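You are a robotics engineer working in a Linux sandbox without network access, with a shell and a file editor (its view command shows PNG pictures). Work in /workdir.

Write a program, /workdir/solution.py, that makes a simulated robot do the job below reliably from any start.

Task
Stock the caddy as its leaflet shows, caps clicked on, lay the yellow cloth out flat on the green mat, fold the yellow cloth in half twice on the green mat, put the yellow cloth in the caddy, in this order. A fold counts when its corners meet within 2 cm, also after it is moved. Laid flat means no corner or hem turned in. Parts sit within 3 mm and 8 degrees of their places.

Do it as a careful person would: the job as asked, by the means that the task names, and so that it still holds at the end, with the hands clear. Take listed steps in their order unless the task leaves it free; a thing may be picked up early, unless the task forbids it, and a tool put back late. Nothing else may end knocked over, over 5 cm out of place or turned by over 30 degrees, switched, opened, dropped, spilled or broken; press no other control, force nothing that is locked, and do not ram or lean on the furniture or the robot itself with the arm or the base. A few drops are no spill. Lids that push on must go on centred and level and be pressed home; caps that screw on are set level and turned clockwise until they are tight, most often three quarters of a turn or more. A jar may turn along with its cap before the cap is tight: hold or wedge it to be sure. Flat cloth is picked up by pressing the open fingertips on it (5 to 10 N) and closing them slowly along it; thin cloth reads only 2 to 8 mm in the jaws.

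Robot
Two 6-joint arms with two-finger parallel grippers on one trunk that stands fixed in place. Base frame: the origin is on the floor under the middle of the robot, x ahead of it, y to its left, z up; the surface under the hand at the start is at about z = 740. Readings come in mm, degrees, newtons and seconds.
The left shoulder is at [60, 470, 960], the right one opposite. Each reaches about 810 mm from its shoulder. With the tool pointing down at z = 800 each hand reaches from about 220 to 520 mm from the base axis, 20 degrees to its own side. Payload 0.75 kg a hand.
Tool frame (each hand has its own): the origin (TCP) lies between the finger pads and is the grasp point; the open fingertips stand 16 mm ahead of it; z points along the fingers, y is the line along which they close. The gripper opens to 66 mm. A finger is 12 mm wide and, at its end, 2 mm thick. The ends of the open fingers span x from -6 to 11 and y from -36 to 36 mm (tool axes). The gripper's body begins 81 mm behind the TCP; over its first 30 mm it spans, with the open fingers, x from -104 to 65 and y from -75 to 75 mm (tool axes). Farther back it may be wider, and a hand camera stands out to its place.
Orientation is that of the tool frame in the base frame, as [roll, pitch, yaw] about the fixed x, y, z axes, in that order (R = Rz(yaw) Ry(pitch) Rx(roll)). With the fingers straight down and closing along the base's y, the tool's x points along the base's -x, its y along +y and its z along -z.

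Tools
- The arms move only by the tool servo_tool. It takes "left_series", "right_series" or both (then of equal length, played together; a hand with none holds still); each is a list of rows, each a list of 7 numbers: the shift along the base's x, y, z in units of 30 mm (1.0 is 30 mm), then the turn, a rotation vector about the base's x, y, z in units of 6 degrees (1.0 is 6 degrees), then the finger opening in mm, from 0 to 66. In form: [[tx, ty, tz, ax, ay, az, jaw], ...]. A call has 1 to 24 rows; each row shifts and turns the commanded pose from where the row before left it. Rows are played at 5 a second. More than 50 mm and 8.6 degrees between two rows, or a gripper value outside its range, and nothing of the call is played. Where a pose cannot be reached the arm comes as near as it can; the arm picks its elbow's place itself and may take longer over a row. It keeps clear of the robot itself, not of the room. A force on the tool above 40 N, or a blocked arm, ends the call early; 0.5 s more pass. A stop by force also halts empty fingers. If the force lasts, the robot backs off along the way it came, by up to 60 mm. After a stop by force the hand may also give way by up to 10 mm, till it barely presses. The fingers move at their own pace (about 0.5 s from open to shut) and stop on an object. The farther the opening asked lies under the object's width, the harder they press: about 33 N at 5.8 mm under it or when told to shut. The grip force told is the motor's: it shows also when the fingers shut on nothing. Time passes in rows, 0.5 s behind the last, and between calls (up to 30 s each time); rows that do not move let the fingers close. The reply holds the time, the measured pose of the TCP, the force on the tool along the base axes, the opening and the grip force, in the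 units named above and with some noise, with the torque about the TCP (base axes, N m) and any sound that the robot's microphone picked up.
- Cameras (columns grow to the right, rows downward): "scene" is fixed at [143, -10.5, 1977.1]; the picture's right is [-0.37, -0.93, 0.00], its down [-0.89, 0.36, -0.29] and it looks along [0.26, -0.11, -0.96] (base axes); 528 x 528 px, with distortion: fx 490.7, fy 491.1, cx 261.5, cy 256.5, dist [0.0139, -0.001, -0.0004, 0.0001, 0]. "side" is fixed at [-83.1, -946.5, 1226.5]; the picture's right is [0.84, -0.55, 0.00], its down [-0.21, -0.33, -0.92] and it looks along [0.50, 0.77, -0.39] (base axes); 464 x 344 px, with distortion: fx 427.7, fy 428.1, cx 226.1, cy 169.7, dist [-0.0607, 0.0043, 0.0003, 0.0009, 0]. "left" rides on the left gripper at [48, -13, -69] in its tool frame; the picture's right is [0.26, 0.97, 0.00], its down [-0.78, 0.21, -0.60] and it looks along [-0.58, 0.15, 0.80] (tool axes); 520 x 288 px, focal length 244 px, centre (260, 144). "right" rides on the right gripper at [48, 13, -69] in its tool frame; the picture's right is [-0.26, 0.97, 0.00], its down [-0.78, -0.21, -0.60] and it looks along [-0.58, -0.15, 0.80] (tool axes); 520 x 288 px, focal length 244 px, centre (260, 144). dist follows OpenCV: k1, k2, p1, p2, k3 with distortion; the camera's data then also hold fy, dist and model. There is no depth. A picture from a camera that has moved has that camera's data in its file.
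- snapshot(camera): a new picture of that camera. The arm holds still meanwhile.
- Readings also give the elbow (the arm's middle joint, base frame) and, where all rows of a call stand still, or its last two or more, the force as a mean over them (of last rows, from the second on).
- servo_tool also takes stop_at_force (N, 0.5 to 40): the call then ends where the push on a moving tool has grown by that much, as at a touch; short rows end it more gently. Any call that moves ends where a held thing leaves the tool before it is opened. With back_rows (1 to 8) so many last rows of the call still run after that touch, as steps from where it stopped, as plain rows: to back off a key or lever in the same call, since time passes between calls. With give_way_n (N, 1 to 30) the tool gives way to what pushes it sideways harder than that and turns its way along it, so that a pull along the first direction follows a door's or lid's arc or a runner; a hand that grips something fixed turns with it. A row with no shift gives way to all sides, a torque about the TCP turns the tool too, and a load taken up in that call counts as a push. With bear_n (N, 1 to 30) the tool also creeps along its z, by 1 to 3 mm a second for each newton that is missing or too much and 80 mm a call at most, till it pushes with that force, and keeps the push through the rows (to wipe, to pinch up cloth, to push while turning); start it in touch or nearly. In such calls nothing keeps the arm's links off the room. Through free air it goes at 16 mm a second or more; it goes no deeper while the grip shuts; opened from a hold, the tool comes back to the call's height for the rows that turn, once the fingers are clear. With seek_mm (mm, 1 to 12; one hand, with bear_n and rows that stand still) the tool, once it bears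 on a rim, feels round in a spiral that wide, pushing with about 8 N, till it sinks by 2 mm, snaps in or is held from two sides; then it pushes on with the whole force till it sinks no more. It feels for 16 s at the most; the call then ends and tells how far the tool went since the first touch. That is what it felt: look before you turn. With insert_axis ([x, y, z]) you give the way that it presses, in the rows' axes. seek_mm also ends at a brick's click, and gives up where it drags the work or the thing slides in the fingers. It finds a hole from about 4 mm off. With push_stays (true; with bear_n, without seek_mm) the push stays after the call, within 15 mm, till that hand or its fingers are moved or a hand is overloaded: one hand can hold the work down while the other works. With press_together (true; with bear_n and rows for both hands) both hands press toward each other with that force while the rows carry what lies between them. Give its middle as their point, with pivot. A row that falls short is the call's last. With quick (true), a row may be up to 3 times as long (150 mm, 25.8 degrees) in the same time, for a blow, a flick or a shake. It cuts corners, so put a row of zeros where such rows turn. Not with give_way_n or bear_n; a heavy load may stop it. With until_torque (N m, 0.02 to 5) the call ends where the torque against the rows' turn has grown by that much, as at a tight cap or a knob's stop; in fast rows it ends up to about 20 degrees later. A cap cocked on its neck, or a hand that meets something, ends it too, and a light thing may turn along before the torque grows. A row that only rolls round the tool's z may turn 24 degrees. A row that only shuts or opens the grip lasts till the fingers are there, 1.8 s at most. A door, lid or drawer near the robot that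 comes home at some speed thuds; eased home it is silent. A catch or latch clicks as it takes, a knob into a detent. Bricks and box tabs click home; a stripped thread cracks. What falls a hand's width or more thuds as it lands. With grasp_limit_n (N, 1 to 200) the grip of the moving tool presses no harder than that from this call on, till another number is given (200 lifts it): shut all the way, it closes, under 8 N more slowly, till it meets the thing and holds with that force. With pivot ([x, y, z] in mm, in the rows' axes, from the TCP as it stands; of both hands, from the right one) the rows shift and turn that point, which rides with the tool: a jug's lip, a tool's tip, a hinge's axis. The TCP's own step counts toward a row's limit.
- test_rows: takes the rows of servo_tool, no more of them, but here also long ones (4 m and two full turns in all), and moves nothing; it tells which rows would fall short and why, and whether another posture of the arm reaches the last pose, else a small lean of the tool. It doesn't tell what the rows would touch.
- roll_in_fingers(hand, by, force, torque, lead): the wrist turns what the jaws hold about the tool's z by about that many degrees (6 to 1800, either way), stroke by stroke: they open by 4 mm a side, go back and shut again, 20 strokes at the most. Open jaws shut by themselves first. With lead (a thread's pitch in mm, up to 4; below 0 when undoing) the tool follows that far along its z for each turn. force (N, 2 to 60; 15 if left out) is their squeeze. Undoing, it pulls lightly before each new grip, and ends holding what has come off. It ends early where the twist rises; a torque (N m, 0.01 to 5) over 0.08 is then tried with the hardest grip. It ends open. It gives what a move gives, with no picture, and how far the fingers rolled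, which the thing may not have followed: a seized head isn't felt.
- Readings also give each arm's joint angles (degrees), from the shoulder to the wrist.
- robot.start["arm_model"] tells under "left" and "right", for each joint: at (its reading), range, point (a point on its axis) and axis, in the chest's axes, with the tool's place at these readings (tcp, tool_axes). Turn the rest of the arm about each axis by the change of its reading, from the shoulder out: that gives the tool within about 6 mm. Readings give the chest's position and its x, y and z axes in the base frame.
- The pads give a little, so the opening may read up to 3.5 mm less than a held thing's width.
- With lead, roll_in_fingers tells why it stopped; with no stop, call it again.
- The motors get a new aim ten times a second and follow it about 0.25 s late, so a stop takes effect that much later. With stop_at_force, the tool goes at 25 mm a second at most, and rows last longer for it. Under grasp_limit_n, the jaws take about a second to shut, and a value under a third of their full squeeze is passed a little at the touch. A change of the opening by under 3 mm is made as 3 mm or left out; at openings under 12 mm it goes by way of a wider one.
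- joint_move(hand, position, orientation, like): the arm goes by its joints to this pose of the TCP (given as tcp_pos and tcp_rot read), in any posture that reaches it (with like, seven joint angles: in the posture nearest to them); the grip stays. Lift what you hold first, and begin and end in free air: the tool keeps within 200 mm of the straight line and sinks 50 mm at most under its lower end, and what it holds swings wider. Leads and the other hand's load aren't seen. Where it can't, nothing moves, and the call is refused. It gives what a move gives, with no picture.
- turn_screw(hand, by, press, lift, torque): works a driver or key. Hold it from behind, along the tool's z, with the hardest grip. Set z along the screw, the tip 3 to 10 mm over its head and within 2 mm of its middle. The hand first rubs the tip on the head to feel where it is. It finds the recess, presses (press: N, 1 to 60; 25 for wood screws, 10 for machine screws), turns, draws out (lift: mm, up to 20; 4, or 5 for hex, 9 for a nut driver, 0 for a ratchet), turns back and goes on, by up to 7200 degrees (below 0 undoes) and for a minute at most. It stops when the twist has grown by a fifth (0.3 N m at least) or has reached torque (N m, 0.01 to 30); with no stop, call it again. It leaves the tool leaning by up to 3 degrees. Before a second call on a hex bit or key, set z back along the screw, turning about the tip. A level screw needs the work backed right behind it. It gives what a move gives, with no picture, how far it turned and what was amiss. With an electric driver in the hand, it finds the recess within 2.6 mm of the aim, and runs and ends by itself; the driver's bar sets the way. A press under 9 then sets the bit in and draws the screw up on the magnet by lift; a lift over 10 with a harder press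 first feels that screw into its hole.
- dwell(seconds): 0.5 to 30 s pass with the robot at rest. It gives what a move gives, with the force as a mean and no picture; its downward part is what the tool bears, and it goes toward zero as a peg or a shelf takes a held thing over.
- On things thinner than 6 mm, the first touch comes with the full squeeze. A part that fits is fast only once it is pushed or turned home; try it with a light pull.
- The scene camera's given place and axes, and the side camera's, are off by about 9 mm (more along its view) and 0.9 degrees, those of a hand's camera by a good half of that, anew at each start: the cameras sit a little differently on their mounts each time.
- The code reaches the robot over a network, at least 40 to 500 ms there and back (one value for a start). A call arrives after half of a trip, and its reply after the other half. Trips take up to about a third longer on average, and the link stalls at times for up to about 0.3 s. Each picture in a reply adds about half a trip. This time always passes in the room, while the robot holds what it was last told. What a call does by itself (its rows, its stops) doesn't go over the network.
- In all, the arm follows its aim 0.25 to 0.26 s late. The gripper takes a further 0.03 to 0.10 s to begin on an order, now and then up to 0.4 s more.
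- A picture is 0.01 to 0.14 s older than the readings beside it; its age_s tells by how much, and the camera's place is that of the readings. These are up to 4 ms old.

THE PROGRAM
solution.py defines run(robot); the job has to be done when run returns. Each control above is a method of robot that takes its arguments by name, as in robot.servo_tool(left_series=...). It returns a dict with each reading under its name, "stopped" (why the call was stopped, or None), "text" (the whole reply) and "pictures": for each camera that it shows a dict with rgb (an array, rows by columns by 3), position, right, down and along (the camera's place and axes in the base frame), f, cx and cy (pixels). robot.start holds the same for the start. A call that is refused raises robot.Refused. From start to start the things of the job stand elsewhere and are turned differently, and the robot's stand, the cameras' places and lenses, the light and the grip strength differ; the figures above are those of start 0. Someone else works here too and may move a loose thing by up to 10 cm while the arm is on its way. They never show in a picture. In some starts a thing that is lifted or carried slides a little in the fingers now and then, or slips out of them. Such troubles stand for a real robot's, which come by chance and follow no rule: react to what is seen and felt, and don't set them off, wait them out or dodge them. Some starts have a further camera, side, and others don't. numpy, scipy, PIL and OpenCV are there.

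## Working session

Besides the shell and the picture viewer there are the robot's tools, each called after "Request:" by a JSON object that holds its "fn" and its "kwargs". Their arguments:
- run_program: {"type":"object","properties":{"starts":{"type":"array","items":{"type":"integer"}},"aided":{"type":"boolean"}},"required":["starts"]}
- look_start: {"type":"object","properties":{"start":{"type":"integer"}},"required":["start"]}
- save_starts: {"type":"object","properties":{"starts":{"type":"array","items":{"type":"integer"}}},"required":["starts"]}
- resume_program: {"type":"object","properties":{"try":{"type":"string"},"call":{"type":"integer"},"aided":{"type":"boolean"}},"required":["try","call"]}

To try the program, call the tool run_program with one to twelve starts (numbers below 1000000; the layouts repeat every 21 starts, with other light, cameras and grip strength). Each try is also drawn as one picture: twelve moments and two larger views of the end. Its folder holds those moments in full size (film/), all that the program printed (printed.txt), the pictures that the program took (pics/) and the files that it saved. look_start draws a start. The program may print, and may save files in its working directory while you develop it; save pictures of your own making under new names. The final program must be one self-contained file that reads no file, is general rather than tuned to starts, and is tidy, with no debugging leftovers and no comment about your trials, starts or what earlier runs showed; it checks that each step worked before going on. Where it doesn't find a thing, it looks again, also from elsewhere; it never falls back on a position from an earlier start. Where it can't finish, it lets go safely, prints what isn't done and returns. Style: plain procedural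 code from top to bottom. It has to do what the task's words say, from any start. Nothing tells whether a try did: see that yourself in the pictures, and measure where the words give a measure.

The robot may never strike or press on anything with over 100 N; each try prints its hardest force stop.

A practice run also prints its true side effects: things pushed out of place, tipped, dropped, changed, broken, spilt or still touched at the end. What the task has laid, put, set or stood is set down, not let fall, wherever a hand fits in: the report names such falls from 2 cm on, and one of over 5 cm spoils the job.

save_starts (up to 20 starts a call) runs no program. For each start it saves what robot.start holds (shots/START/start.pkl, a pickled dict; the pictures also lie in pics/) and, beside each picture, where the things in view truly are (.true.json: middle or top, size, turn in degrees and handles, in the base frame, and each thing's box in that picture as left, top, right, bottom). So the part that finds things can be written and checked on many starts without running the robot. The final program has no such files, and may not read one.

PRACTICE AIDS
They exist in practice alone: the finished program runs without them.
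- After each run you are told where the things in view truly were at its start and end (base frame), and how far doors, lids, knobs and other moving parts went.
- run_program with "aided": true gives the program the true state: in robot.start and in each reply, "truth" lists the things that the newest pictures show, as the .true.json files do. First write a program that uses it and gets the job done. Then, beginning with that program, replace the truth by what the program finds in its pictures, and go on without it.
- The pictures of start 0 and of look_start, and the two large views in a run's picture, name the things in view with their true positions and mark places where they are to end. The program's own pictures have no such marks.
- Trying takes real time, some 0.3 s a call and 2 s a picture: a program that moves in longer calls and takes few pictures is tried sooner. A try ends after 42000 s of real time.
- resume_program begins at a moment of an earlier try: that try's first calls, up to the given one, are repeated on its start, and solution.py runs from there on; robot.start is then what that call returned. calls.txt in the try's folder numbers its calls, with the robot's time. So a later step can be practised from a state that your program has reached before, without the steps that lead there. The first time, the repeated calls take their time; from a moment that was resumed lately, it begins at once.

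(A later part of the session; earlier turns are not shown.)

```bash
cd /workdir && cat src/kin.py src/cam.py src/motion.py src/survey.py
```

```text
import numpy as np
import cv2
from scipy import ndimage
from scipy.optimize import least_squares
from scipy.spatial.transform import Rotation

# Lengths are in mm and angles in degrees. A pose is a pair (position, rotation matrix).

HANDS = ("left", "right")
TABLE = 740.0
UP = np.array([0.0, 0.0, 1.0])
SHOULDER = {"left": np.array([60.0, 470.0, 960.0]), "right": np.array([60.0, -470.0, 960.0])}
UPPER_ARM = np.array([59.55, 0.0, 300.0])
FOREARM = 300.0
HAND_LENGTH = 199.7
FLANGE_TO_TOOL = np.array([[0.0, 0, 1], [0, 1, 0], [-1, 0, 0]])
JOINT_LOW = np.array([-170, -100, 20, -170, -100, -170])
JOINT_HIGH = np.array([170, 67, 172, 170, 122, 170])
OPEN = 66.0
TIP = 16.0

S = {}  # what the program knows at the moment: readings, commands, calibration, places of things


# ---------------------------------------------------------------- geometry and kinematics

def unit(v):
    return np.asarray(v, float) / max(np.linalg.norm(v), 1e-9)


def wrap(angle):
    return (angle + 180.0) % 360.0 - 180.0


def heading(v):
    return np.degrees(np.arctan2(v[1], v[0]))


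def towards(angle):
    return np.array([np.cos(np.radians(angle)), np.sin(np.radians(angle)), 0.0])


def at(xy, z):
    return np.array([xy[0], xy[1], z], float)


def turn(vector):
    return cv2.Rodrigues(np.radians(np.asarray(vector, float)))[0]


def turn_vector(R):
    return Rotation.from_matrix(R).as_rotvec(degrees=True)


def tool_frame(azimuth, lean, roll=0.0):
    """Fingers leaning from straight down towards azimuth; without roll they close along a level line."""
    return turn([0, 0, azimuth]) @ turn([0, -lean, 0]) @ turn([0, 0, roll]) @ np.diag([-1.0, 1, -1])


def chain(hand, q):
    """Axes of the six joints, a point on each, and the tool's pose."""
    R = turn([0, 0, q[0]])
    axes = [UP, R[:, 1], R[:, 1]]
    elbow = SHOULDER[hand] + R @ turn([0, q[1], 0]) @ UPPER_ARM
    R = R @ turn([0, q[1] + q[2] - 90, 0])
    wrist = elbow + FOREARM * R[:, 0]
    axes.append(R[:, 0])
    R = R @ turn([q[3], 0, 0])
    axes.append(R[:, 1])
    R = R @ turn([0, q[4], 0]) @ turn([q[5], 0, 0])
    axes.append(R[:, 0])
    points = [SHOULDER[hand], SHOULDER[hand], elbow, wrist, wrist, wrist]
    return np.array(axes), np.array(points), (wrist + HAND_LENGTH * R[:, 0], R @ FLANGE_TO_TOOL)


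def joints_for(hand, pose, near=None):
    """Joint angles for a pose, elbow up, with the wrist turned nearest to `near`."""
    p, R = pose
    d = p - HAND_LENGTH * R[:, 2] - SHOULDER[hand]
    upper, span = np.linalg.norm(UPPER_ARM), np.linalg.norm(d)
    rise = np.degrees(np.arctan2(d[2], np.hypot(d[0], d[1])))
    at_shoulder = np.degrees(np.arccos(np.clip((upper**2 + span**2 - FOREARM**2) / (2 * upper * span), -1, 1)))
    at_wrist = np.degrees(np.arccos(np.clip((FOREARM**2 + span**2 - upper**2) / (2 * FOREARM * span), -1, 1)))
    q0 = heading(d)
    q1 = np.degrees(np.arctan2(UPPER_ARM[2], UPPER_ARM[0])) - rise - at_shoulder
    q2 = at_wrist - rise + 90 - q1
    M = (turn([0, 0, q0]) @ turn([0, at_wrist - rise, 0])).T @ R @ FLANGE_TO_TOOL.T
    q3, q5 = np.degrees([np.arctan2(M[1, 0], -M[2, 0]), np.arctan2(M[0, 1], M[0, 2])])
    q4 = np.degrees(np.arccos(np.clip(M[0, 0], -1, 1)))
    options = [np.array([q0, q1, q2, q3, q4, q5]), np.array([q0, q1, q2, q3 + 180, -q4, q5 + 180])]
    if near is None:
        options[1][3:] = wrap(options[1][3:])
        return min(options, key=lambda q: abs(q[3]))
    return min((near + wrap(q - near) for q in options), key=lambda q: np.abs(q - near).sum())


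def within_limits(hand, q):
    read = q - S["model"][hand][:6]
    return bool(np.all(read >= JOINT_LOW) and np.all(read <= JOINT_HIGH))


def blend(a, b, s):
    return a[0] + s * (b[0] - a[0]), turn(s * turn_vector(b[1] @ a[1].T)) @ a[1]
# ---------------------------------------------------------------- cameras and outlines

def project(view, points):
    """Pixels (column, row) of points; those behind the camera go far off the picture."""
    c = (points - view["t"]) @ view["R"]
    depth = c[..., 2:]
    xy = np.where(depth > 5, c[..., :2] / np.maximum(depth, 5), 50.0)
    r2 = np.minimum((xy**2).sum(-1, keepdims=True), 1.5)
    return xy * (1 + view["k"][0] * r2 + view["k"][1] * r2**2) * view["f"] + view["centre"]


def rays(view, pixels):
    seen = (np.asarray(pixels, float) - view["centre"]) / view["f"]
    xy = seen
    for _ in range(4):
        r2 = (xy**2).sum(-1, keepdims=True)
        xy = seen / (1 + view["k"][0] * r2 + view["k"][1] * r2**2)
    d = np.concatenate([xy, np.ones_like(xy[..., :1])], -1) @ view["R"].T
    return d / np.linalg.norm(d, axis=-1, keepdims=True)


def on_plane(view, pixels, z):
    d = rays(view, pixels)
    return view["t"] + d * (z - view["t"][2]) / np.minimum(d[..., 2:], -1e-3)


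def sample(image, pixels, outside=0.0, order=1):
    return ndimage.map_coordinates(image, [pixels[..., 1], pixels[..., 0]], order=order, cval=outside)


def raw_view(name, picture):
    """A picture with its camera as the robot reports it."""
    u, _, v = np.linalg.svd(np.array([picture["right"], picture["down"], picture["along"]], float).T)
    return {"name": name, "rgb": picture["rgb"], "R": u @ v, "t": np.array(picture["position"], float),
            "f": np.array([picture["f"], picture.get("fy", picture["f"])], float),
            "centre": np.array([picture["cx"], picture["cy"]]) - 0.5, "k": list(picture.get("dist", [0, 0]))[:2],
            "free": np.ones(picture["rgb"].shape[:2], np.float32)}


def nudged(view, x):
    """The view with its camera turned (x[:3]) and shifted (x[3:6]) in its own axes."""
    return dict(view, R=view["R"] @ turn(x[:3]), t=view["t"] + view["R"] @ x[3:6])


def line_samples(a, b, outward, step):
    """Rows of (point, tangent, outward direction) along a straight edge."""
    count = max(2, int(np.linalg.norm(b - a) / step))
    points = a + ((np.arange(count) + 0.5) / count)[:, None] * (b - a)
    return np.c_[points, np.tile(np.r_[unit(b - a), outward], (count, 1))]


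def box_outline(low, high, eye, step):
    """Samples of those edges of an upright box that form its outline seen from `eye`."""
    ends, out = np.array([low, high], float), []
    for along in range(3):
        i, j = (along + 1) % 3, (along + 2) % 3
        for si in (0, 1):
            for sj in (0, 1):
                if ((eye[i] > ends[si, i]) == si) == ((eye[j] > ends[sj, j]) == sj):
                    continue
                a, outward = ends[0].copy(), np.zeros(3)
                a[i], a[j] = ends[si, i], ends[sj, j]
                outward[i], outward[j] = 2 * si - 1, 2 * sj - 1
                b = a.copy()
                b[along] = ends[1, along]
                out.append(line_samples(a, b, outward, step))
    return np.vstack(out)


def find_edges(view, image, samples, radius, least):
    """Searches across each sample for the place where `image` rises outwards.

    Returns the pixels found, the outline's normals and which samples found an edge."""
    points = samples[:, :3]
    start = project(view, points)
    along = project(view, points + 0.5 * samples[:, 3:6]) - start
    along /= np.maximum(np.linalg.norm(along, axis=1, keepdims=True), 1e-9)
    normal = along[:, ::-1] * [1, -1]
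    normal *= np.sign(((project(view, points + 0.5 * samples[:, 6:9]) - start) * normal).sum(1))[:, None]
    steps = np.arange(-radius - 1, radius + 1.01, 0.5)
    line = start[:, None] + steps[:, None] * normal[:, None]
    profile = sum(sample(image, line + k * along[:, None], np.nan) for k in (-1, 0, 1)) / 3
    free = sample(view["free"], line, order=0)
    rise = np.nan_to_num(profile[:, 2:] - profile[:, :-2]) * free[:, 1:-1]
    steps = steps[1:-1]
    row = np.arange(len(points))
    best = np.clip((rise * np.exp(-0.7 * (steps / radius)**2)).argmax(1), 1, len(steps) - 2)
    before, peak, after = rise[row, best - 1], rise[row, best], rise[row, best + 1]
    offset = steps[best] + 0.5 * np.clip(0.5 * (before - after) / np.minimum(before - 2 * peak + after, -1e-6), -1, 1)
    found = (peak > least) & (free[:, len(steps) // 2 + 1] > 0) & (peak >= before) & (peak >= after)
    return start + offset[:, None] * normal, normal, found


def edge_errors(view, points, pixels, normals):
    return ((project(view, points) - pixels) * normals).sum(1)

# ---------------------------------------------------------------- moving the arms

PLAY = np.array([0.05, 0.55, 0.45, 0.15, 0.15, 0.0])  # how far each joint trails its command through friction
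STIFFNESS = np.array([5.0, 5, 4, 2.5, 2, 2.5])  # N m for each degree that a joint is held back


class Stuck(Exception):
    """The step at hand cannot be carried on."""


def call(tool, **arguments):
    try:
        reply = getattr(S["robot"], tool)(**arguments)
    except S["robot"].Refused as refusal:
        raise Stuck(f"{tool} was refused: {refusal}")
    if "time" in reply:
        S["reading"] = reply
    return reply


def reading(hand, name):
    return S["reading"][f"{hand}_{name}"]


def read_joints(hand):
    mirror = 1 if hand == "right" else -1
    return np.delete(reading(hand, "joint angles"), 2) * np.array([mirror, 1, 1, mirror, 1, mirror])


def tool_pose(hand):
    """Where the tool truly is: the readings with the calibration applied."""
    q, model = read_joints(hand), S["model"][hand]
    p, R = chain(hand, q + model[:6])[2]
    return p + model[6:9] + reading(hand, "tcp_pos") - chain(hand, q)[2][0], R


def true_joints(hand):
    return joints_at(hand, tool_pose(hand), read_joints(hand))


def joints_at(hand, pose, near=None):
    return joints_for(hand, (pose[0] - S["model"][hand][6:9], pose[1]), near)


def wrist_span(hand, pose):
    return np.linalg.norm(pose[0] - HAND_LENGTH * pose[1][:, 2] - SHOULDER[hand] - S["model"][hand][6:9])


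def reachable(hand, pose):
    return within_limits(hand, joints_at(hand, pose))


def command_for(hand, q):
    """The pose to ask for so that the joints stand at q, against their friction and the push that is wanted."""
    axes, points, (tcp, _) = chain(hand, q)
    give = np.cross(axes, tcp - points) @ S["push"][hand] / 1000 / STIFFNESS
    return chain(hand, q - S["model"][hand][:6] + PLAY * S["play"][hand] + give)[2]


def rows_for(hand, joints, push=None):
    """Rows that lead a hand from where it is through these joint angles, building up a push (N) on the way."""
    q, rows = true_joints(hand), []
    last = command_for(hand, q)
    pushes = np.linspace(S["push"][hand], np.zeros(3) if push is None else push, len(joints) + 1)[1:]
    for goal, S["push"][hand] in zip(joints, pushes):
        S["play"][hand] = np.clip(S["play"][hand] + (goal - q) / 0.15, -1, 1)
        q, pose = goal, command_for(hand, goal)
        rows.append(np.r_[(pose[0] - last[0]) / 30, turn_vector(pose[1] @ last[1].T) / 6, S["jaw"][hand]])
        last = pose
    return np.array(rows)


def send(rows, **options):
    """Plays rows for one hand or both. True if all of them ran."""
    count = len(next(iter(rows.values())))
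    split = {hand: [] for hand in rows}
    for i in range(count):
        parts = max(int(max(np.linalg.norm(r[i, :3]) * 30 / 49, np.linalg.norm(r[i, 3:6]) * 6 / 8.4)) + 1
                    for r in rows.values())
        for hand, r in rows.items():
            split[hand] += [[float(v) for v in (*(r[i, :6] / parts), r[i, 6])]] * parts
    for first in range(0, len(next(iter(split.values()))), 24):
        series = {hand + "_series": r[first:first + 24] for hand, r in split.items()}
        reply = call("servo_tool", **series, **options)
        S["sounds"] += " ".join(str(value) for key, value in reply.items() if "sound" in key or "heard" in key)
        if reply["stopped"] or any("out of reach" in key for key in reply):
            dbg("STOP", reply["stopped"], [(k, v) for k, v in reply.items() if "out of reach" in k])
            for hand in rows:
                S["play"][hand], S["push"][hand] = np.zeros(6), np.zeros(3)
            return False
    return True


def steps_between(a, b, step):
    turned = np.linalg.norm(turn_vector(b[1] @ a[1].T))
    return int(max(np.linalg.norm(b[0] - a[0]) / step, turned / min(7.0, step / 3))) + 1


def follow(paths, step=38.0, jaws=None, rest=0, push=None, **options):
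    """Moves hands in straight lines through their lists of poses, in time with each other, then rests for some rows."""
    S["jaw"].update(jaws or {})
    last = {hand: tool_pose(hand) for hand in paths}
    joints = {hand: [true_joints(hand)] for hand in paths}
    for goals in zip(*paths.values()):
        goals = dict(zip(paths, goals))
        count = max(steps_between(last[hand], goals[hand], step) for hand in paths)
        for hand in paths:
            for k in range(1, count + 1):
                joints[hand].append(joints_at(hand, blend(last[hand], goals[hand], k / count), joints[hand][-1]))
        last = goals
    return send({hand: rows_for(hand, q[1:] + q[-1:] * rest, push) for hand, q in joints.items()}, **options)


def go(hand, *poses, jaw=None, **options):
    return follow({hand: poses}, jaws=None if jaw is None else {hand: jaw}, **options)


def sweep(goals):
    """Moves hands by their joints, straight from where these stand to where they must. True if all rows ran."""
    ends = {hand: (true_joints(hand), joints_at(hand, pose)) for hand, pose in goals.items()}
    count = 1
    for hand, (a, b) in ends.items():
        way = [chain(hand, a + (b - a) * s)[2] for s in np.linspace(0, 1, 7)]
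        count = max(count, int(6 * max(max(np.linalg.norm(v[0] - u[0]) / 44,
                                           np.linalg.norm(turn_vector(v[1] @ u[1].T)) / 7.8)
                                       for u, v in zip(way, way[1:]))) + 1)
    shares = np.arange(1, count + 1)[:, None] / count
    return send({hand: rows_for(hand, a + (b - a) * shares) for hand, (a, b) in ends.items()})


def swing(goals, jaw=None):
    """Moves hands through free air by their joints, which also unwinds the wrists. True if they have got there."""
    def astray(hand):
        return np.abs(true_joints(hand) - joints_at(hand, goals[hand])).max()

    if jaw is not None:
        S["jaw"].update({hand: jaw for hand in goals})
    if goals and not sweep(goals):
        for hand in [*goals, *goals]:
            if astray(hand) > 4:
                sweep({hand: goals[hand]})
    for hand in goals:
        if astray(hand) > 25:
            q = joints_at(hand, goals[hand]) - S["model"][hand][:6]
            p, R = chain(hand, q)[2]
            mirror = 1 if hand == "right" else -1
            like = np.insert(q * np.array([mirror, 1, 1, mirror, 1, mirror]), 2, 0.0)
            try:
                call("joint_move", hand=hand, position=p.tolist(), like=like.tolist(),
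                     orientation=Rotation.from_matrix(R).as_euler("xyz", degrees=True).tolist())
            except Stuck:
                return False
    return all(astray(hand) < 8 for hand in goals)


def press(hands, force):
    """Has hands that touch something bear straight down on it with this force, without sliding."""
    return send({hand: rows_for(hand, [true_joints(hand)] * 3, -force * UP) for hand in hands})


def still(hands, jaws, **options):
    """Rows that only work the fingers, one for each opening in `jaws`."""
    for hand in hands:
        S["jaw"][hand] = jaws[-1]
    return send({hand: np.c_[np.zeros((len(jaws), 6)), jaws] for hand in hands}, **options)


def shifted(pose, by):
    return pose[0] + by, pose[1]


def pose_with(point, place, R):
    """The pose that brings a point given in the tool's frame to a place."""
    return place - R @ point, R


# ---------------------------------------------------------------- looking round

PARKED = {"left": (np.array([375.0, 430, 1010]), tool_frame(-15, 0)),
          "right": (np.array([375.0, -480, 1010]), tool_frame(0, 0))}
# Views of the caddy: azimuth from the line from the shoulder, lean, distance, and the point looked at (caddy's x).
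CALIBRATION_VIEWS = {"right": [(-20, 0, 440, 0), (-55, 0, 400, 0), (-25, 15, 300, 80), (10, 20, 320, 70),
                               (30, 0, 360, 20), (-5, -20, 380, 0)],
                     "left": [(0, 8, 450, 0), (-30, 15, 420, 0), (-8, 28, 390, 20), (9, 12, 420, 40)]}


def radial(hand, point):
    return heading(point[:2] - SHOULDER[hand][:2])


def viewpoint(hand, target, azimuth, lean, distance, lowest=905.0):
    """A reachable pose from which the hand's camera has `target` between the fingers."""
    camera = camera_in_tool(hand)
    for _ in range(30):
        pose = pose_with(camera["t"] + distance * camera["R"][:, 2], target, tool_frame(azimuth, lean))
        if pose[0][2] < lowest:
            distance += 12
        elif np.linalg.norm(pose[0] - HAND_LENGTH * pose[1][:, 2] - SHOULDER[hand]) > 575:
            lean, distance = lean + 2, distance + 4
        elif pose[0][0] < 270 or not reachable(hand, pose):
            lean -= 3
        else:
            break
    return pose


def look_from(hand, pose):
    swing({hand: pose}, OPEN)
    return look(hand)


def calibrate(hand, free_caddy):
    views = []
    for azimuth, lean, distance, x in CALIBRATION_VIEWS[hand]:
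        target = from_caddy(np.array([x, 0.0, 10.0]))
        views.append(look_from(hand, viewpoint(hand, target, radial(hand, target) + azimuth, lean, distance)))
        if free_caddy and len(views) == 1:
            S["caddy"] = search_caddy(views[0])[0]
    return calibrate_from(hand, views, free_caddy)
```

```bash
cd /workdir && for f in exp/cl.py exp/tr.py exp/c9.py exp/f2.py exp/f4.py exp/f5.py devlog.py build.py; do echo "#### $f"; cat $f; done
```

```text
#### exp/cl.py
NAMES=dict(bottle='blue spray bottle',tube='swab tube',brush='yellow dusting brush',puffer='red air puffer',cap='orange spray cap',lid='green swab lid')
KNOWN={}
def true_off(name): return None
def remember():
    for t in LOG.truth or []: KNOWN[t['name']]=t
def W(p):
    return from_caddy(np.array(p,float)-at(KNOWN['c0'],TABLE))
def corners():
    remember(); return W(KNOWN['yellow cloth']['own_corners'])
def report(tag):
    remember(); c=KNOWN['yellow cloth']
    dbg(tag,corners().round().astype(int).tolist(),c['lies_open'],c['top_z'],[reading(h,'gripper_width') for h in HANDS],{k:v for k,v in c.items() if k not in ('name','centre','corners','top_z','own_corners','lies_open','box')} or '')
def quick_prepare(robot,clear=True):
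    begin(robot); S.update(feet={},seated=[]); remember()
    e=TAB[str([int(v) for v in KNOWN['yellow cloth']['centre'][:2]])]; KNOWN.update(e['things']); KNOWN['start']=e['start']
    KNOWN['c0']=KNOWN['white cleaning caddy']['centre'][:2]; S['caddy']=np.array(e['caddy'])
    for h in HANDS: S['model'][h]=np.array(e[h][0]); S['gain'][h]=np.array(e[h][1])
    S['leaflet']=S['caddy'][0]+158; swing(PARKED,OPEN)
    if not clear: return
    k=0
    for n,full in NAMES.items():
        if full in KNOWN and KNOWN[full]['centre'][1]>KNOWN['c0'][1]+60:
            f=at(W(KNOWN[full]['centre']),TABLE); az=radial('right',f)
            lean=next(l for l in range(0,50,5) if strain('right',shifted(grip_pose(n,f,az,l),110*UP))<100)
            g=grip_pose(n,f,az,lean); rise('right',900); swing({'right':(at(g[0],900),g[1])},OPEN); descend('right',g,(30,0)); still(['right'],[0]); rise('right',930)
            swing({'right':(np.array([480,S['caddy'][1]-230,900.]),tool_frame(0,0))}); still(['right'],[OPEN]); k+=1
    rise('right',930); swing(PARKED,OPEN)
def lean_for(hand,places,az,least=0):
    return next((l for l in range(least,60,3) if all(strain(hand,tip_pose(p,az,l))<100 and np.linalg.norm(tip_pose(p,az,l)[0]-HAND_LENGTH*tool_frame(az,l)[:,2]-SHOULDER[hand])<585 for p in places)),45)
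def shots():
    look('scene')
    try: look('side')
    except Stuck: pass
def overview(cy):
    swing(PARKED,OPEN); shots()
    look_from('left',viewpoint('left',np.array([430,cy,TABLE]),-45,-15,480)); swing({'left':PARKED['left']})
def release(hands,up=60):
    still(hands,[25]); follow({h:[shifted(tool_pose(h),up*UP)] for h in hands})
#### exp/tr.py
def see(tag, heights=FLAT):
    views, middle = find_cloth()
    chart = cloth_chart(views, middle, heights)
    cs, flaw = rectangle_of(outline_of(chart))
    report(tag); dbg("  area", round(area_of(chart), 2), "flaw", round(flaw, 1), sides_of(cs).round(), cs[:, :2].round().tolist())
    return cs, views
def scoop(hand, edge, inward, tilt, depth, az, opening=OPEN):
    R = turn(tilt * np.cross(inward, UP)) @ tool_frame(az, 0)
    low = FINGERTIP + [0, -np.sign(R[2, 1]) * opening / 2, 0]
    pose = pose_with(low, edge - 14 * inward, R)
    dbg('scoop strain', strain(hand, pose))
    ok = hover({hand: pose}, opening) and touch_down({hand: pose}, 3)
    follow({hand: [shifted(tool_pose(hand), (14 + depth) * inward)]}, step=8, push=-3 * UP)
    p, R = tool_pose(hand); dbg('scooped', ok, p + R @ low - edge)
    look(hand); shots()
    return close_on_cloth([hand])
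def to_caddy_lay(tilt, way_az=180, length=125):
    hand = 'right'
    tip, R = tip_of(hand), tool_pose(hand)[1]
    end = from_caddy(TRAY_MIDDLE + 58 * towards(way_az)); yaw = S['caddy'][2]; d = towards(yaw + way_az)
    way = [(place, turn(by * np.cross(UP, d)) @ tool_frame(yaw + (90 if way_az == 180 else 0), 0 if way_az == 180 else 6)) for place, by in trail(end, d, length, tilt)]
    high = TABLE + 205
    go(hand, carried(hand, tip + 60 * UP, R), carried(hand, at(tip, high), way[0][1]), step=22); shots()
    go(hand, carried(hand, at(way[0][0], high) + 25 * d, way[0][1]), carried(hand, *way[0]), step=24); shots(); report('hang')
    go(hand, *[carried(hand, *s) for s in way[1:]], step=18); shots(); report('laid')
    let_go([hand]); swing(PARKED, OPEN); shots()
    look_from('right', viewpoint('right', from_caddy(np.array([-29., 0, 10])), 20, 0, 330)); report('END')
def transfer(cs, kind):
    swing({'left': PARKED['left']})
    if kind == 'a':
        edge, inward = side_of(cs, 180); place = edge + 22 * inward; az = heading(inward) + 90
        poses = {'right': tip_pose(place, az, stance('right', [place], az)[1])}
        hover(poses, OPEN); pinch(poses, 7)
    elif kind == 'b':
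        edge, inward = side_of(cs, 180); scoop('right', edge, inward, 48, 22, heading(inward) + 90)
    else:
        edge, inward = side_of(cs, -90); scoop('right', edge, inward, 48, 22, heading(inward) - 90)
    to_caddy_lay(25, -90 if kind == 'c' else 180)
#### exp/c9.py
def run(robot):
    quick_prepare(robot); learn_scene(); n = KNOWN['start']
    k = [1,2,3,5,6,7,9,10,11,13,14,19,0,15,17].index(n)
    S.update(shut=(1.0, 0.0)[k % 2], limit=(12, 200)[k % 2], plain=k // 2 % 2, margin=12, seated=list(PROFILES), rounds=9)
    kind = 'abc'[k % 3]; leftward = -1 if kind == 'c' or k >= 9 else 1
    print(S['shut'], S['plain'], kind, leftward)
    try:
        try:
            cs, views = spread_cloth()
        except Stuck as e:
            print(e); cs, views = see('gave up')
            if sides_of(cs).min() < 265: return
        print('flat')
        dbg('fold1', fold_first(cs, views, 20)); shots(); let_go(HANDS)
        cs, views = see('FOLD1', (6,))
        dbg('fold2', leftward, fold_second(cs, views, leftward)); let_go(HANDS)
        cs, views = see('FOLD2', (10,))
        dbg('transfer', kind); transfer(cs, kind)
    except Stuck as e:
        print(e)
#### exp/f2.py
def close_to(shifts):
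    hands = list(shifts)
    jaws = np.arange(S["shut"], max(S["jaw"][hand] for hand in hands) - 3, 4)[::-1]
    send({hand: np.array([[*(shifts[hand] / len(jaws) / 30 + [0, 0, -0.004]), 0, 0, 0, jaw] for jaw in jaws]) for hand in hands}, grasp_limit_n=S["limit"])
    still(hands, [S["shut"]] * 2)
    dbg("pinch", [(h, tip_of(h), reading(h, "gripper_width")) for h in hands])
    return all(holds(hand) for hand in hands)
def lay2(extra, tilt, back=275):
    line = held_line()[0]
    held = {hand: (tip_of(hand) - line, tool_pose(hand)[1]) for hand in HANDS}
    end = at([line[0], S["caddy"][1] + back], TABLE); d = towards(-90)
    way = trail(end, d, 125, tilt)
    way = [(p - extra * d * (i < 2), t) for i, (p, t) in enumerate(way)]
    for stations, step in (([(line + 80 * UP, 0), (line + 165 * UP, 0), way[0]], 24), (way[1:3], 20), (way[3:], 20)):
        follow({hand: [carried(hand, place + offset * [1, 1, 0], turn(by * np.cross(UP, d)) @ R) for place, by in stations] for hand, (offset, R) in held.items()}, step=step)
        shots(); report('lay')
def fold2(corners, asym, extra, tilt):
    (near, across), (far, _) = side_of(corners, 180), side_of(corners, 0)
    places = {"left": far - 19 * across, "right": near + 13 * across}
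    poses = {"left": tip_pose(places["left"], heading(across) - 90, max(10, stance("left", [places["left"]], heading(across) - 90)[1])),
             "right": min((tip_pose(places["right"], heading(across) + by, 40) for by in (0, 6, 12, 18, 24)), key=lambda pose: max(wrist_span("right", pose), 585))}
    hover(poses, PINCH_OPENING); touch_down(poses, 7)
    close_to({'left': -asym * across, 'right': 0 * across}); look('left'); look('right'); report('pinched')
    lay2(extra, tilt)
def pad_in(tilt, extra):
    hand = 'right'
    tip, R = tip_of(hand), tool_pose(hand)[1]
    yaw = S['caddy'][2]; d = towards(yaw - 90); end = from_caddy(TRAY_MIDDLE + 58 * towards(-90))
    way = [(place - extra * d * (i < 2), turn(by * np.cross(UP, d)) @ tool_frame(yaw, 6)) for i, (place, by) in enumerate(trail(end, d, 125, tilt))]
    high = TABLE + 205
    go(hand, carried(hand, tip + 60 * UP - 20 * d, R), carried(hand, at(tip - 50 * d, high), way[0][1]), step=22); shots()
    go(hand, carried(hand, at(way[0][0], high), way[0][1]), carried(hand, *way[0]), step=24); report('hang')
    go(hand, *[carried(hand, *s) for s in way[1:]], step=18); shots(); report('laid')
    let_go([hand]); swing(PARKED, OPEN)
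    look_from('right', viewpoint('right', from_caddy(np.array([-29., 0, 10])), 20, 0, 330)); report('END')
def run(robot):
    restore(robot); n = KNOWN['start']
    cs, views = see('FOLD1', (6,))
    fold2(cs, *{3: (0, 80, 0), 6: (16, 80, 25)}[n]); let_go(HANDS)
    cs, views = see('FOLD2', (10,))
    swing({'left': PARKED['left']})
    edge, inward = side_of(cs, -90); scoop('right', edge, inward, 48, 22, heading(inward) - 90)
    pad_in(35, 15)
#### exp/f4.py
def tp(place, tilt): return carried('left', place, turn([tilt, 0, 0]) @ tool_frame(0, 0))
def take_end(cs):
    edge, inward = side_of(cs, 90)
    pose = tip_pose(edge + 19 * inward, heading(inward) + 90, 0)
    swing({'right': PARKED['right']}); hover({'left': pose}, PINCH_OPENING); pinch({'left': pose}); report('pinched'); shots()
    return at(tip_of('left'), TABLE)
Y = towards(90)
def far_end():
    c = corners(); return c[np.argsort(c[:, 2])[:2]].mean(0)
def direct(cs):
    p = take_end(cs); q = p + 280 * Y
    go('left', tp(p + 20 * Y + 14 * UP, 0), tp(q + 14 * UP, 0), step=24); shots(); report('pulled')
    arc = [tp(q - s * 202 * Y + z * UP, t) for s, z, t in ((.08, 40, 10), (.28, 72, 25), (.5, 80, 40), (.72, 66, 50), (.9, 38, 50), (1, 18, 50))]
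    go('left', *arc[:3], step=18); shots(); report('mid')
    go('left', *arc[3:], step=18); shots(); report('over')
    still(['left'], [8, 14, 14]); shots(); report('open')
    go('left', shifted(tool_pose('left'), -55 * Y), step=12); shots(); report('swept'); lift_off(['left'])
def option_a(cs):
    p = take_end(cs); e = at([p[0], 120], TABLE)
    go('left', tp(p + 100 * UP, 0), tp(p + 60 * Y + 275 * UP, 0), tp(e + 300 * Y + 275 * UP, 0), step=26); shots(); report('hang')
    go('left', *[tp(e + b * Y + z * UP, 0) for b, z in ((290, 245), (200, 215), (90, 150), (0, 100))], step=22); shots(); report('half')
    f = at(far_end(), TABLE); f[0] = p[0]
    go('left', *[tp(f - b * Y + z * UP, t) for b, z, t in ((120, 88, 0), (75, 62, -10), (32, 42, -20))], step=16); shots(); report('over')
    go('left', tp(f - 44 * Y + 18 * UP, -20), step=10); shots(); report('down')
    let_go(['left'])
def run(robot):
    restore(robot); n = KNOWN['start']
    cs, views = see('FOLD1', (6,))
    {3: direct, 6: option_a}[n](cs)
    cs, views = see('FOLD2', (10,))
#### exp/f5.py
def stroke(hand, a, by, force, lean=0, jaw=0):
    az = radial(hand, a); l = max(lean, stance(hand, [a, a + by], az)[1]); pose = tip_pose(a, az, l)
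    swing({hand: shifted(pose, 40 * UP)}, jaw); touch_down({hand: pose}, force); t0 = tip_of(hand); c0 = corners()
    follow({hand: [shifted(tool_pose(hand), by)]}, step=8, push=-force * UP)
    t1 = tip_of(hand); lift_off([hand], 40)
    dbg(hand, force, l, 'tip z', round(t0[2] - TABLE, 1), 'moved', (t1 - t0).round(), 'corners', (corners() - c0).round().astype(int).tolist())
def run(robot):
    restore(robot); X, Y = towards(0), towards(90)
    report('start'); c = corners(); hover({'right': tip_pose(at(c[0], TABLE), 40, 0), 'left': PARKED['left']}, 0)
    for force, by in ((2, 14 * X), (4, -14 * X), (7, 14 * X), (12, -14 * X), (4, 14 * Y), (7, -14 * Y)):
        c = corners(); stroke('right', at((c[0] + c[3]) / 2, TABLE) - 45 * X + 40 * Y, by, force)
    swing({'right': PARKED['right']}); c = corners(); hover({'left': tip_pose(at(c[1], TABLE), -40, 0)}, 0)
    for force, by in ((2, 14 * X), (4, -14 * X), (7, 14 * X), (4, 80 * X)):
        c = corners(); stroke('left', at((c[1] + c[2]) / 2, TABLE) - 40 * X - 40 * Y, by, force)
    see('end')
#### devlog.py

# ---- dev logging (not part of the final program)
import pickle as _pk
class _Log:
    def __init__(s, r):
        s._r = r; s.Refused = r.Refused; s.start = r.start; s.n = 0; s.truth = r.start.get('truth'); s.t = 0
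        s._g = open('state.pkl', 'wb'); s._f = open('log.pkl', 'wb'); s._w('start', {}, r.start)
    def _w(s, name, kw, rep):
        _pk.dump((s.n, name, kw, rep), s._f); s._f.flush()
    def __getattr__(s, name):
        f = getattr(s._r, name)
        def g(**kw):
            rep = f(**kw); s.n += 1
            if rep.get('truth'): s.truth = rep['truth']
            s.t = rep.get('time', s.t)
            s._w(name, kw, rep)
            _pk.dump((s.n, ({k: v for k, v in S.items() if k not in ('robot', 'fingers', 'FIT', 'views')}, globals().get('KNOWN'))), s._g); s._g.flush()
            return rep
        return g
_run = run
def run(robot):
    import builtins
    lg = _Log(robot)
    globals()['LOG'] = lg
    globals()['print'] = lambda *a, **k: builtins.print('[%d %.0fs]' % (lg.n, lg.t), *a, flush=True, **k)
    np.set_printoptions(precision=1, suppress=True, linewidth=200)
    _run(lg)
def dbg(*a):
    import builtins
    with open('dbg.txt','a') as f: builtins.print('[%d %.0fs]' % (LOG.n, LOG.t), *a, file=f)
def true(name):
    for t in LOG.truth or []:
        if name in t['name']: return t
def restore(robot):
    import base64
    st, known = min(_pk.loads(base64.b64decode(_STATE)), key=lambda e: abs(e[0] - robot.start['time']))[1]
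    S.clear(); S.update(st); S['robot'] = robot
    if 'time' in robot.start: S['reading'] = robot.start
    if known: KNOWN.update(known)
#### build.py
import sys,pickle,base64
args=sys.argv[1:];extra=''
if '--resume' in args:
    i=args.index('--resume');rest=args[i+1:];args=args[:i];sts=[]
    for run,n in zip(rest[::2],map(int,rest[1::2])):
        with open(f'/workdir/runs/{run}/state.pkl','rb') as f:
            while True:
                try: k,v=pickle.load(f)
                except EOFError: break
                if k<=n: st=v
        sts.append((float([l for l in open(f'/workdir/runs/{run}/calls.txt') if l.split()[0]==str(n)][0].split()[1]),st))
    extra=f'\n_STATE={base64.b64encode(pickle.dumps(sts))!r}\n'
s=''.join(open(f).read()+'\n' for f in args)+extra+open('/workdir/devlog.py').read()
compile(s,'solution.py','exec')
open('/workdir/solution.py','w').write(s)
```

```bash
cd /workdir && cat src/calib.py
```

```text
# ---------------------------------------------------------------- colours

def hue_sat_val(view):
    """Hue in degrees, saturation and brightness, with the camera's colour cast taken out once it is known."""
    if "hsv" not in view:
        rgb = view["rgb"].astype(np.float32) * S["gain"].get(view["name"], np.ones(3)).astype(np.float32) / 255
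        view["hsv"] = cv2.split(cv2.cvtColor(cv2.GaussianBlur(rgb, (0, 0), 0.7), cv2.COLOR_RGB2HSV))
    return view["hsv"]


def ramp(value, low, high):
    return np.clip((value - low) / (high - low), 0, 1)


def hue_near(hue, middle, width, soft=4.0):
    return ramp(width - np.abs(wrap(hue - middle)), -soft, soft)


def mat_colour(view):
    hue, sat, val = hue_sat_val(view)
    return hue_near(hue, 152, 35) * ramp(sat, 0.15, 0.25) * ramp(val, 0.1, 0.16)


def mat_brightness(view):
    on_mat = mat_colour(view) > 0.9
    return float(np.median(hue_sat_val(view)[2][on_mat])) if on_mat.sum() > 200 else 0.4


# ---------------------------------------------------------------- the caddy, and calibration on it

# In the caddy's own frame: origin under its middle, x towards the rack.
CADDY_LOW, CADDY_HIGH = np.array([-133.0, -100, 0]), np.array([133.0, 100, 28])
RACK_LOW, RACK_HIGH = np.array([72.0, -97, 4]), np.array([130.0, 97, 26])
TRAY_MIDDLE = np.array([-29.0, 0, 4])
MODEL_SPREAD = np.array([1.2, 0.8, 0.8, 2.5, 2.5, 2.5, 14, 5, 3, 0.4, 0.4, 0.4, 4, 4, 7])


def from_caddy(points, caddy=None):
    x, y, yaw = S["caddy"] if caddy is None else caddy
    return points @ turn([0, 0, yaw]).T + [x, y, TABLE]


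def to_caddy(points, caddy=None):
    x, y, yaw = S["caddy"] if caddy is None else caddy
    return (points - [x, y, TABLE]) @ turn([0, 0, yaw])


def camera_in_tool(hand):
    side = 1 if hand == "right" else -1
    u, _, v = np.linalg.svd([[-0.2557 * side, -0.7759, -0.5768], [0.9668, -0.205 * side, -0.1526 * side],
                             [0, -0.5967, 0.8025]])
    return {"R": u @ v, "t": np.array([48, 12.7 * side, -69.5])}


def finger_outline(opening):
    """Samples of the fingertips' edges that the hand's own camera sees, in the tool's frame."""
    out = []
    for side in (-1, 1):
        y = opening / 2
        far, near = np.array([0.1, side * (y + 0.35), 16]), np.array([10.0, side * (y + 0.55), 16.4])
        inner, outer = np.array([-0.347, side * 0.09, -1]), np.array([0.216, side * 0.4, -1])
        back = near + [0, side * 0.5, 0]
        out += [line_samples(far + inner, far + 25 * inner, [-1, -side, 0], 2),
                line_samples(0.9 * far + 0.1 * near, 0.15 * far + 0.85 * near, [0, -side, 3], 1),
                line_samples(back + outer, back + 19 * outer, [1, side, 1], 2)]
    return np.vstack(out)


def clear_of_fingers(view, opening):
    camera = nudged(dict(view, **camera_in_tool(view["name"])), S["model"][view["name"]][9:])
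    hidden = np.zeros(view["rgb"].shape[:2], np.uint8)
    for side in (-1, 1):
        finger = np.array([[0, 0, 16], [10, 1, 16.5], [-24, 6, -54], [22, 22, -26], [28, 24, -40], [27, 24, -52],
                           [27, 4, -52], [-20, 25, -54]])
        pixels = project(camera, (finger + [0, opening / 2, 0]) * [1, side, 1])
        cv2.fillConvexPoly(hidden, cv2.convexHull(np.clip(pixels, -3000, 3000).astype(np.int32)), 1)
    margin = 9 if view["name"] in S["gain"] else 31
    return (1 - cv2.dilate(hidden, np.ones((margin, margin), np.uint8))).astype(np.float32)


def calibrated(raw, model):
    """A hand camera's view put right by a model: six joint offsets, a shift, and the camera's seat."""
    axes, points, _ = raw["chain"]
    view = nudged(raw, model[9:])
    for axis, point, offset in list(zip(axes, points, model))[::-1]:
        R = turn(axis * offset)
        view["R"], view["t"] = R @ view["R"], point + R @ (view["t"] - point)
    view["t"] = view["t"] + model[6:9]
    return view


def look(name):
    raw = raw_view(name, call("snapshot", camera=name)["pictures"][name])
    if name not in HANDS:
        return nudged(raw, S["model"][name])
    raw["chain"] = chain(name, read_joints(name))
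    raw["free"] = clear_of_fingers(raw, reading(name, "gripper_width"))
    return dict(calibrated(raw, S["model"][name]), raw=raw)


def fit_mount(hand, views):
    """Finds how the camera sits on the hand from the outline of the open fingers."""
    background = np.max([view["rgb"].max(2) for view in views], 0)
    image = cv2.GaussianBlur(np.minimum(background, 130).astype(np.float32), (0, 0), 0.7)
    camera = dict(views[0], **camera_in_tool(hand), free=np.ones(image.shape, np.float32))
    samples, x = finger_outline(OPEN), np.zeros(6)
    for radius in (40, 25, 12, 6, 3):
        pixels, normals, found = find_edges(nudged(camera, x), image, samples, radius, 6)
        edges = samples[found, :3], pixels[found], normals[found]
        x = least_squares(lambda x: np.r_[softened(edge_errors(nudged(camera, x), *edges), radius / 6),
                                          0.5 * x / MODEL_SPREAD[9:]], x).x
    S["model"][hand][9:] = x
    S["fingers"][hand] = camera, edges


def softened(errors, scale):
    """Errors whose squares grow ever more slowly beyond `scale`, so that strays count little."""
    return np.sign(errors) * scale * np.sqrt(np.log1p((errors / scale)**2))


def grid(xs, ys, z):
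    return np.array([[x, y, z] for x in xs for y in ys], float)


def caddy_patches(view):
    """Pairs of points on and round the caddy and a map of the colour that belongs there."""
    _, sat, val = hue_sat_val(view)
    level = mat_brightness(view)
    white = ramp(sat, 0.28, 0.18) * ramp(val, 0.9 * level, 1.2 * level)
    dark = ramp(val, 0.75 * level, 0.55 * level) * ramp(sat, 0.6, 0.45)
    around = np.vstack([grid(np.linspace(-130, 110, 8), (-116, 116), 10), grid([-152], np.linspace(-90, 90, 6), 10)])
    patches = [(grid(np.linspace(-120, 52, 6), np.linspace(-88, 88, 6), 8), white),
               (grid((80, 101, 122), np.linspace(-88, 88, 8), 27), dark), (around, mat_colour(view))]
    return [(points, np.where(view["free"] > 0, cv2.blur(colour, (3, 3)), 0.4)) for points, colour in patches]


def search_caddy(view, near=(520.0, -150.0, 0.0), within=330):
    """The caddy's place (x, y, yaw) that best explains a view, and its score from 0 to 1."""
    patches = caddy_patches(view)
    best, score = np.array(near), 0.0
    for reach, step, yaws in ((within, 15, np.arange(-24, 25, 8)), (16, 4, np.arange(-6, 7, 2))):
        shifts = grid(*[np.arange(-reach, reach + 1, step)] * 2, 0)
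        centre, score = best, 0.0
        for yaw in yaws:
            caddy = centre + [0, 0, yaw]
            scores = np.mean([sample(colour, project(view, from_caddy(points, caddy) + shifts[:, None]), 0.3, 0).mean(1)
                              for points, colour in patches], 0)
            if scores.max() > score:
                best, score = caddy + shifts[scores.argmax()], scores.max()
    return best, score


def aimed_at_caddy(view, reach, count):
    """The view with its camera turned so that the caddy appears where it is known to be: the likeliest ways."""
    patches = [(from_caddy(points), colour) for points, colour in caddy_patches(view)]
    angles = np.linspace(-reach, reach, 13)
    turns = np.array([[a, b, c, 0, 0, 0] for a in angles for b in angles for c in angles[2:11:2]])
    scores = np.array([sum(sample(colour, project(nudged(view, x), points), 0.4, 0).mean() for points, colour in patches)
                       for x in turns])
    chosen = []
    for _ in range(count):
        x = turns[scores.argmax()]
        scores[np.linalg.norm(turns - x, axis=1) < 0.35 * reach] = 0
        chosen.append(nudged(view, x))
    return chosen


def greenness(view):
    rgb = view["rgb"] * S["gain"].get(view["name"], np.ones(3))
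    return cv2.GaussianBlur((rgb[..., 1] - rgb[..., 0]).astype(np.float32), (0, 0), 0.7)


def brightness(view):
    return cv2.GaussianBlur(view["rgb"].min(2).astype(np.float32), (0, 0), 0.6)


def caddy_edges(view, radius, caddy=None):
    """Points of the caddy's outline and the rack's, in the caddy's frame, with their pixels and normals."""
    eye = to_caddy(view["t"], caddy)
    shell, rack = box_outline(CADDY_LOW, CADDY_HIGH, eye, 6), box_outline(RACK_LOW, RACK_HIGH, eye, 4)
    at_rim = eye + (rack[:, :3] - eye) * ((CADDY_HIGH[2] - eye[2]) / (rack[:, 2:3] - eye[2]))
    hidden = (np.abs(at_rim[:, :2]) > RACK_HIGH[:2] + 0.5).any(1)
    rack[hidden & (rack[:, 0] > RACK_LOW[0]), 2] = CADDY_HIGH[2]
    rack = rack[~hidden | (rack[:, 0] > RACK_LOW[0]) & (rack[:, 5] == 0)]
    R = turn([0, 0, (S["caddy"] if caddy is None else caddy)[2]])
    edges = []
    for samples, image, least in ((shell, greenness(view), 5), (rack, brightness(view), 10)):
        placed = np.c_[from_caddy(samples[:, :3], caddy), samples[:, 3:6] @ R.T, samples[:, 6:] @ R.T]
        pixels, normals, found = find_edges(view, image, placed, radius, least)
        edges.append((samples[found, :3], pixels[found], normals[found]))
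    return tuple(np.vstack(column) for column in zip(*edges))


def fitted_to_caddy(view, radii, spread=(3, 3, 3, 12, 12, 12)):
    """The view with its camera moved so that the caddy's outline fits, and the edges that agree."""
    x = np.zeros(6)
    for radius in radii:
        points, pixels, normals = caddy_edges(nudged(view, x), radius)
        placed = from_caddy(points)
        x = least_squares(lambda x: np.r_[softened(edge_errors(nudged(view, x), placed, pixels, normals), radius / 5),
                                          x / spread], x).x
    good = np.abs(edge_errors(nudged(view, x), placed, pixels, normals)) < 1.0
    return nudged(view, x), (points[good], pixels[good], normals[good])


def adjust(hand, sightings, free_caddy, scale=1.0):
    """Fits a hand's model, and if asked the caddy's place, to the edges seen in several views."""
    camera, fingers = S["fingers"][hand]

    def errors(x):
        caddy = S["caddy"] + x[15:] * free_caddy
        seen = [edge_errors(calibrated(raw, x[:15]), from_caddy(points, caddy), pixels, normals)
                for raw, (points, pixels, normals) in sightings]
        return np.r_[0.35 * softened(np.concatenate(seen), scale),
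                     softened(edge_errors(nudged(camera, x[9:15]), *fingers), 0.5),
                     0.6 * x[:15] / MODEL_SPREAD, 0.001 * x[15:]]

    x = least_squares(errors, np.r_[S["model"][hand], 0, 0, 0], x_scale="jac").x
    S["model"][hand], S["caddy"] = x[:15], S["caddy"] + x[15:] * free_caddy


def learn_colour_cast(name, views):
    floor = from_caddy(grid(np.linspace(-95, 40, 8), np.linspace(-65, 65, 8), 4))
    seen = []
    for view in views:
        pixels = project(view, floor)
        rgb = np.stack([sample(view["rgb"][..., c], pixels, order=0) for c in range(3)], 1).astype(float)
        seen += [c / c.mean() for c, free in zip(rgb, sample(view["free"], pixels, order=0))
                 if free and 0.7 * c.max() < c.min() and 90 < c.max() < 250]
    S["gain"][name] = 1 / np.median(seen, 0) if len(seen) > 10 else np.ones(3)


def calibrate_from(hand, views, free_caddy):
    """Calibrates an arm from its camera's views of the caddy. Returns the number of views that fit well."""
    raws = [view["raw"] for view in views]
    fit_mount(hand, raws)
    S["gain"][hand] = np.ones(3)
    for raw in raws:
        raw["free"] = clear_of_fingers(raw, OPEN)
    sightings = []
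    for raw in raws:
        view = calibrated(raw, S["model"][hand])
        fits = [fitted_to_caddy(v, (9, 6, 4, 2.5))[1] for v in [view] + aimed_at_caddy(view, 8, 3)]
        sightings.append((raw, max(fits, key=lambda edges: len(edges[0]))))
    for scale in (20, 2):
        adjust(hand, [sighting for sighting in sightings if len(sighting[1][0]) > 60] or sightings, free_caddy, scale)
    for radius in (4, 2.5):
        sightings = [(raw, caddy_edges(calibrated(raw, S["model"][hand]), radius)) for raw in raws]
        adjust(hand, sightings, free_caddy)
    views = [calibrated(raw, S["model"][hand]) for raw in raws]
    learn_colour_cast(hand, views)
    agreeing = [(np.abs(edge_errors(view, from_caddy(points), pixels, normals)) < 1).sum()
                for view, (_, (points, pixels, normals)) in zip(views, sightings)]
    dbg("calib", hand, S["model"][hand].round(1), S["caddy"].round(1), np.array(agreeing), np.array([len(s[1][0]) for s in sightings]), S["gain"][hand].round(2).tolist())
    return views, sum(count > 60 for count in agreeing)


def begin(robot):
    S.clear()
    S.update(robot=robot, reading=robot.start, sounds="", gain={}, fingers={}, jaw={hand: OPEN for hand in HANDS},
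             play={hand: np.zeros(6) for hand in HANDS}, push={hand: np.zeros(3) for hand in HANDS},
             model={"left": np.zeros(15), "right": np.zeros(15), "scene": np.zeros(6), "side": np.zeros(6)})
```

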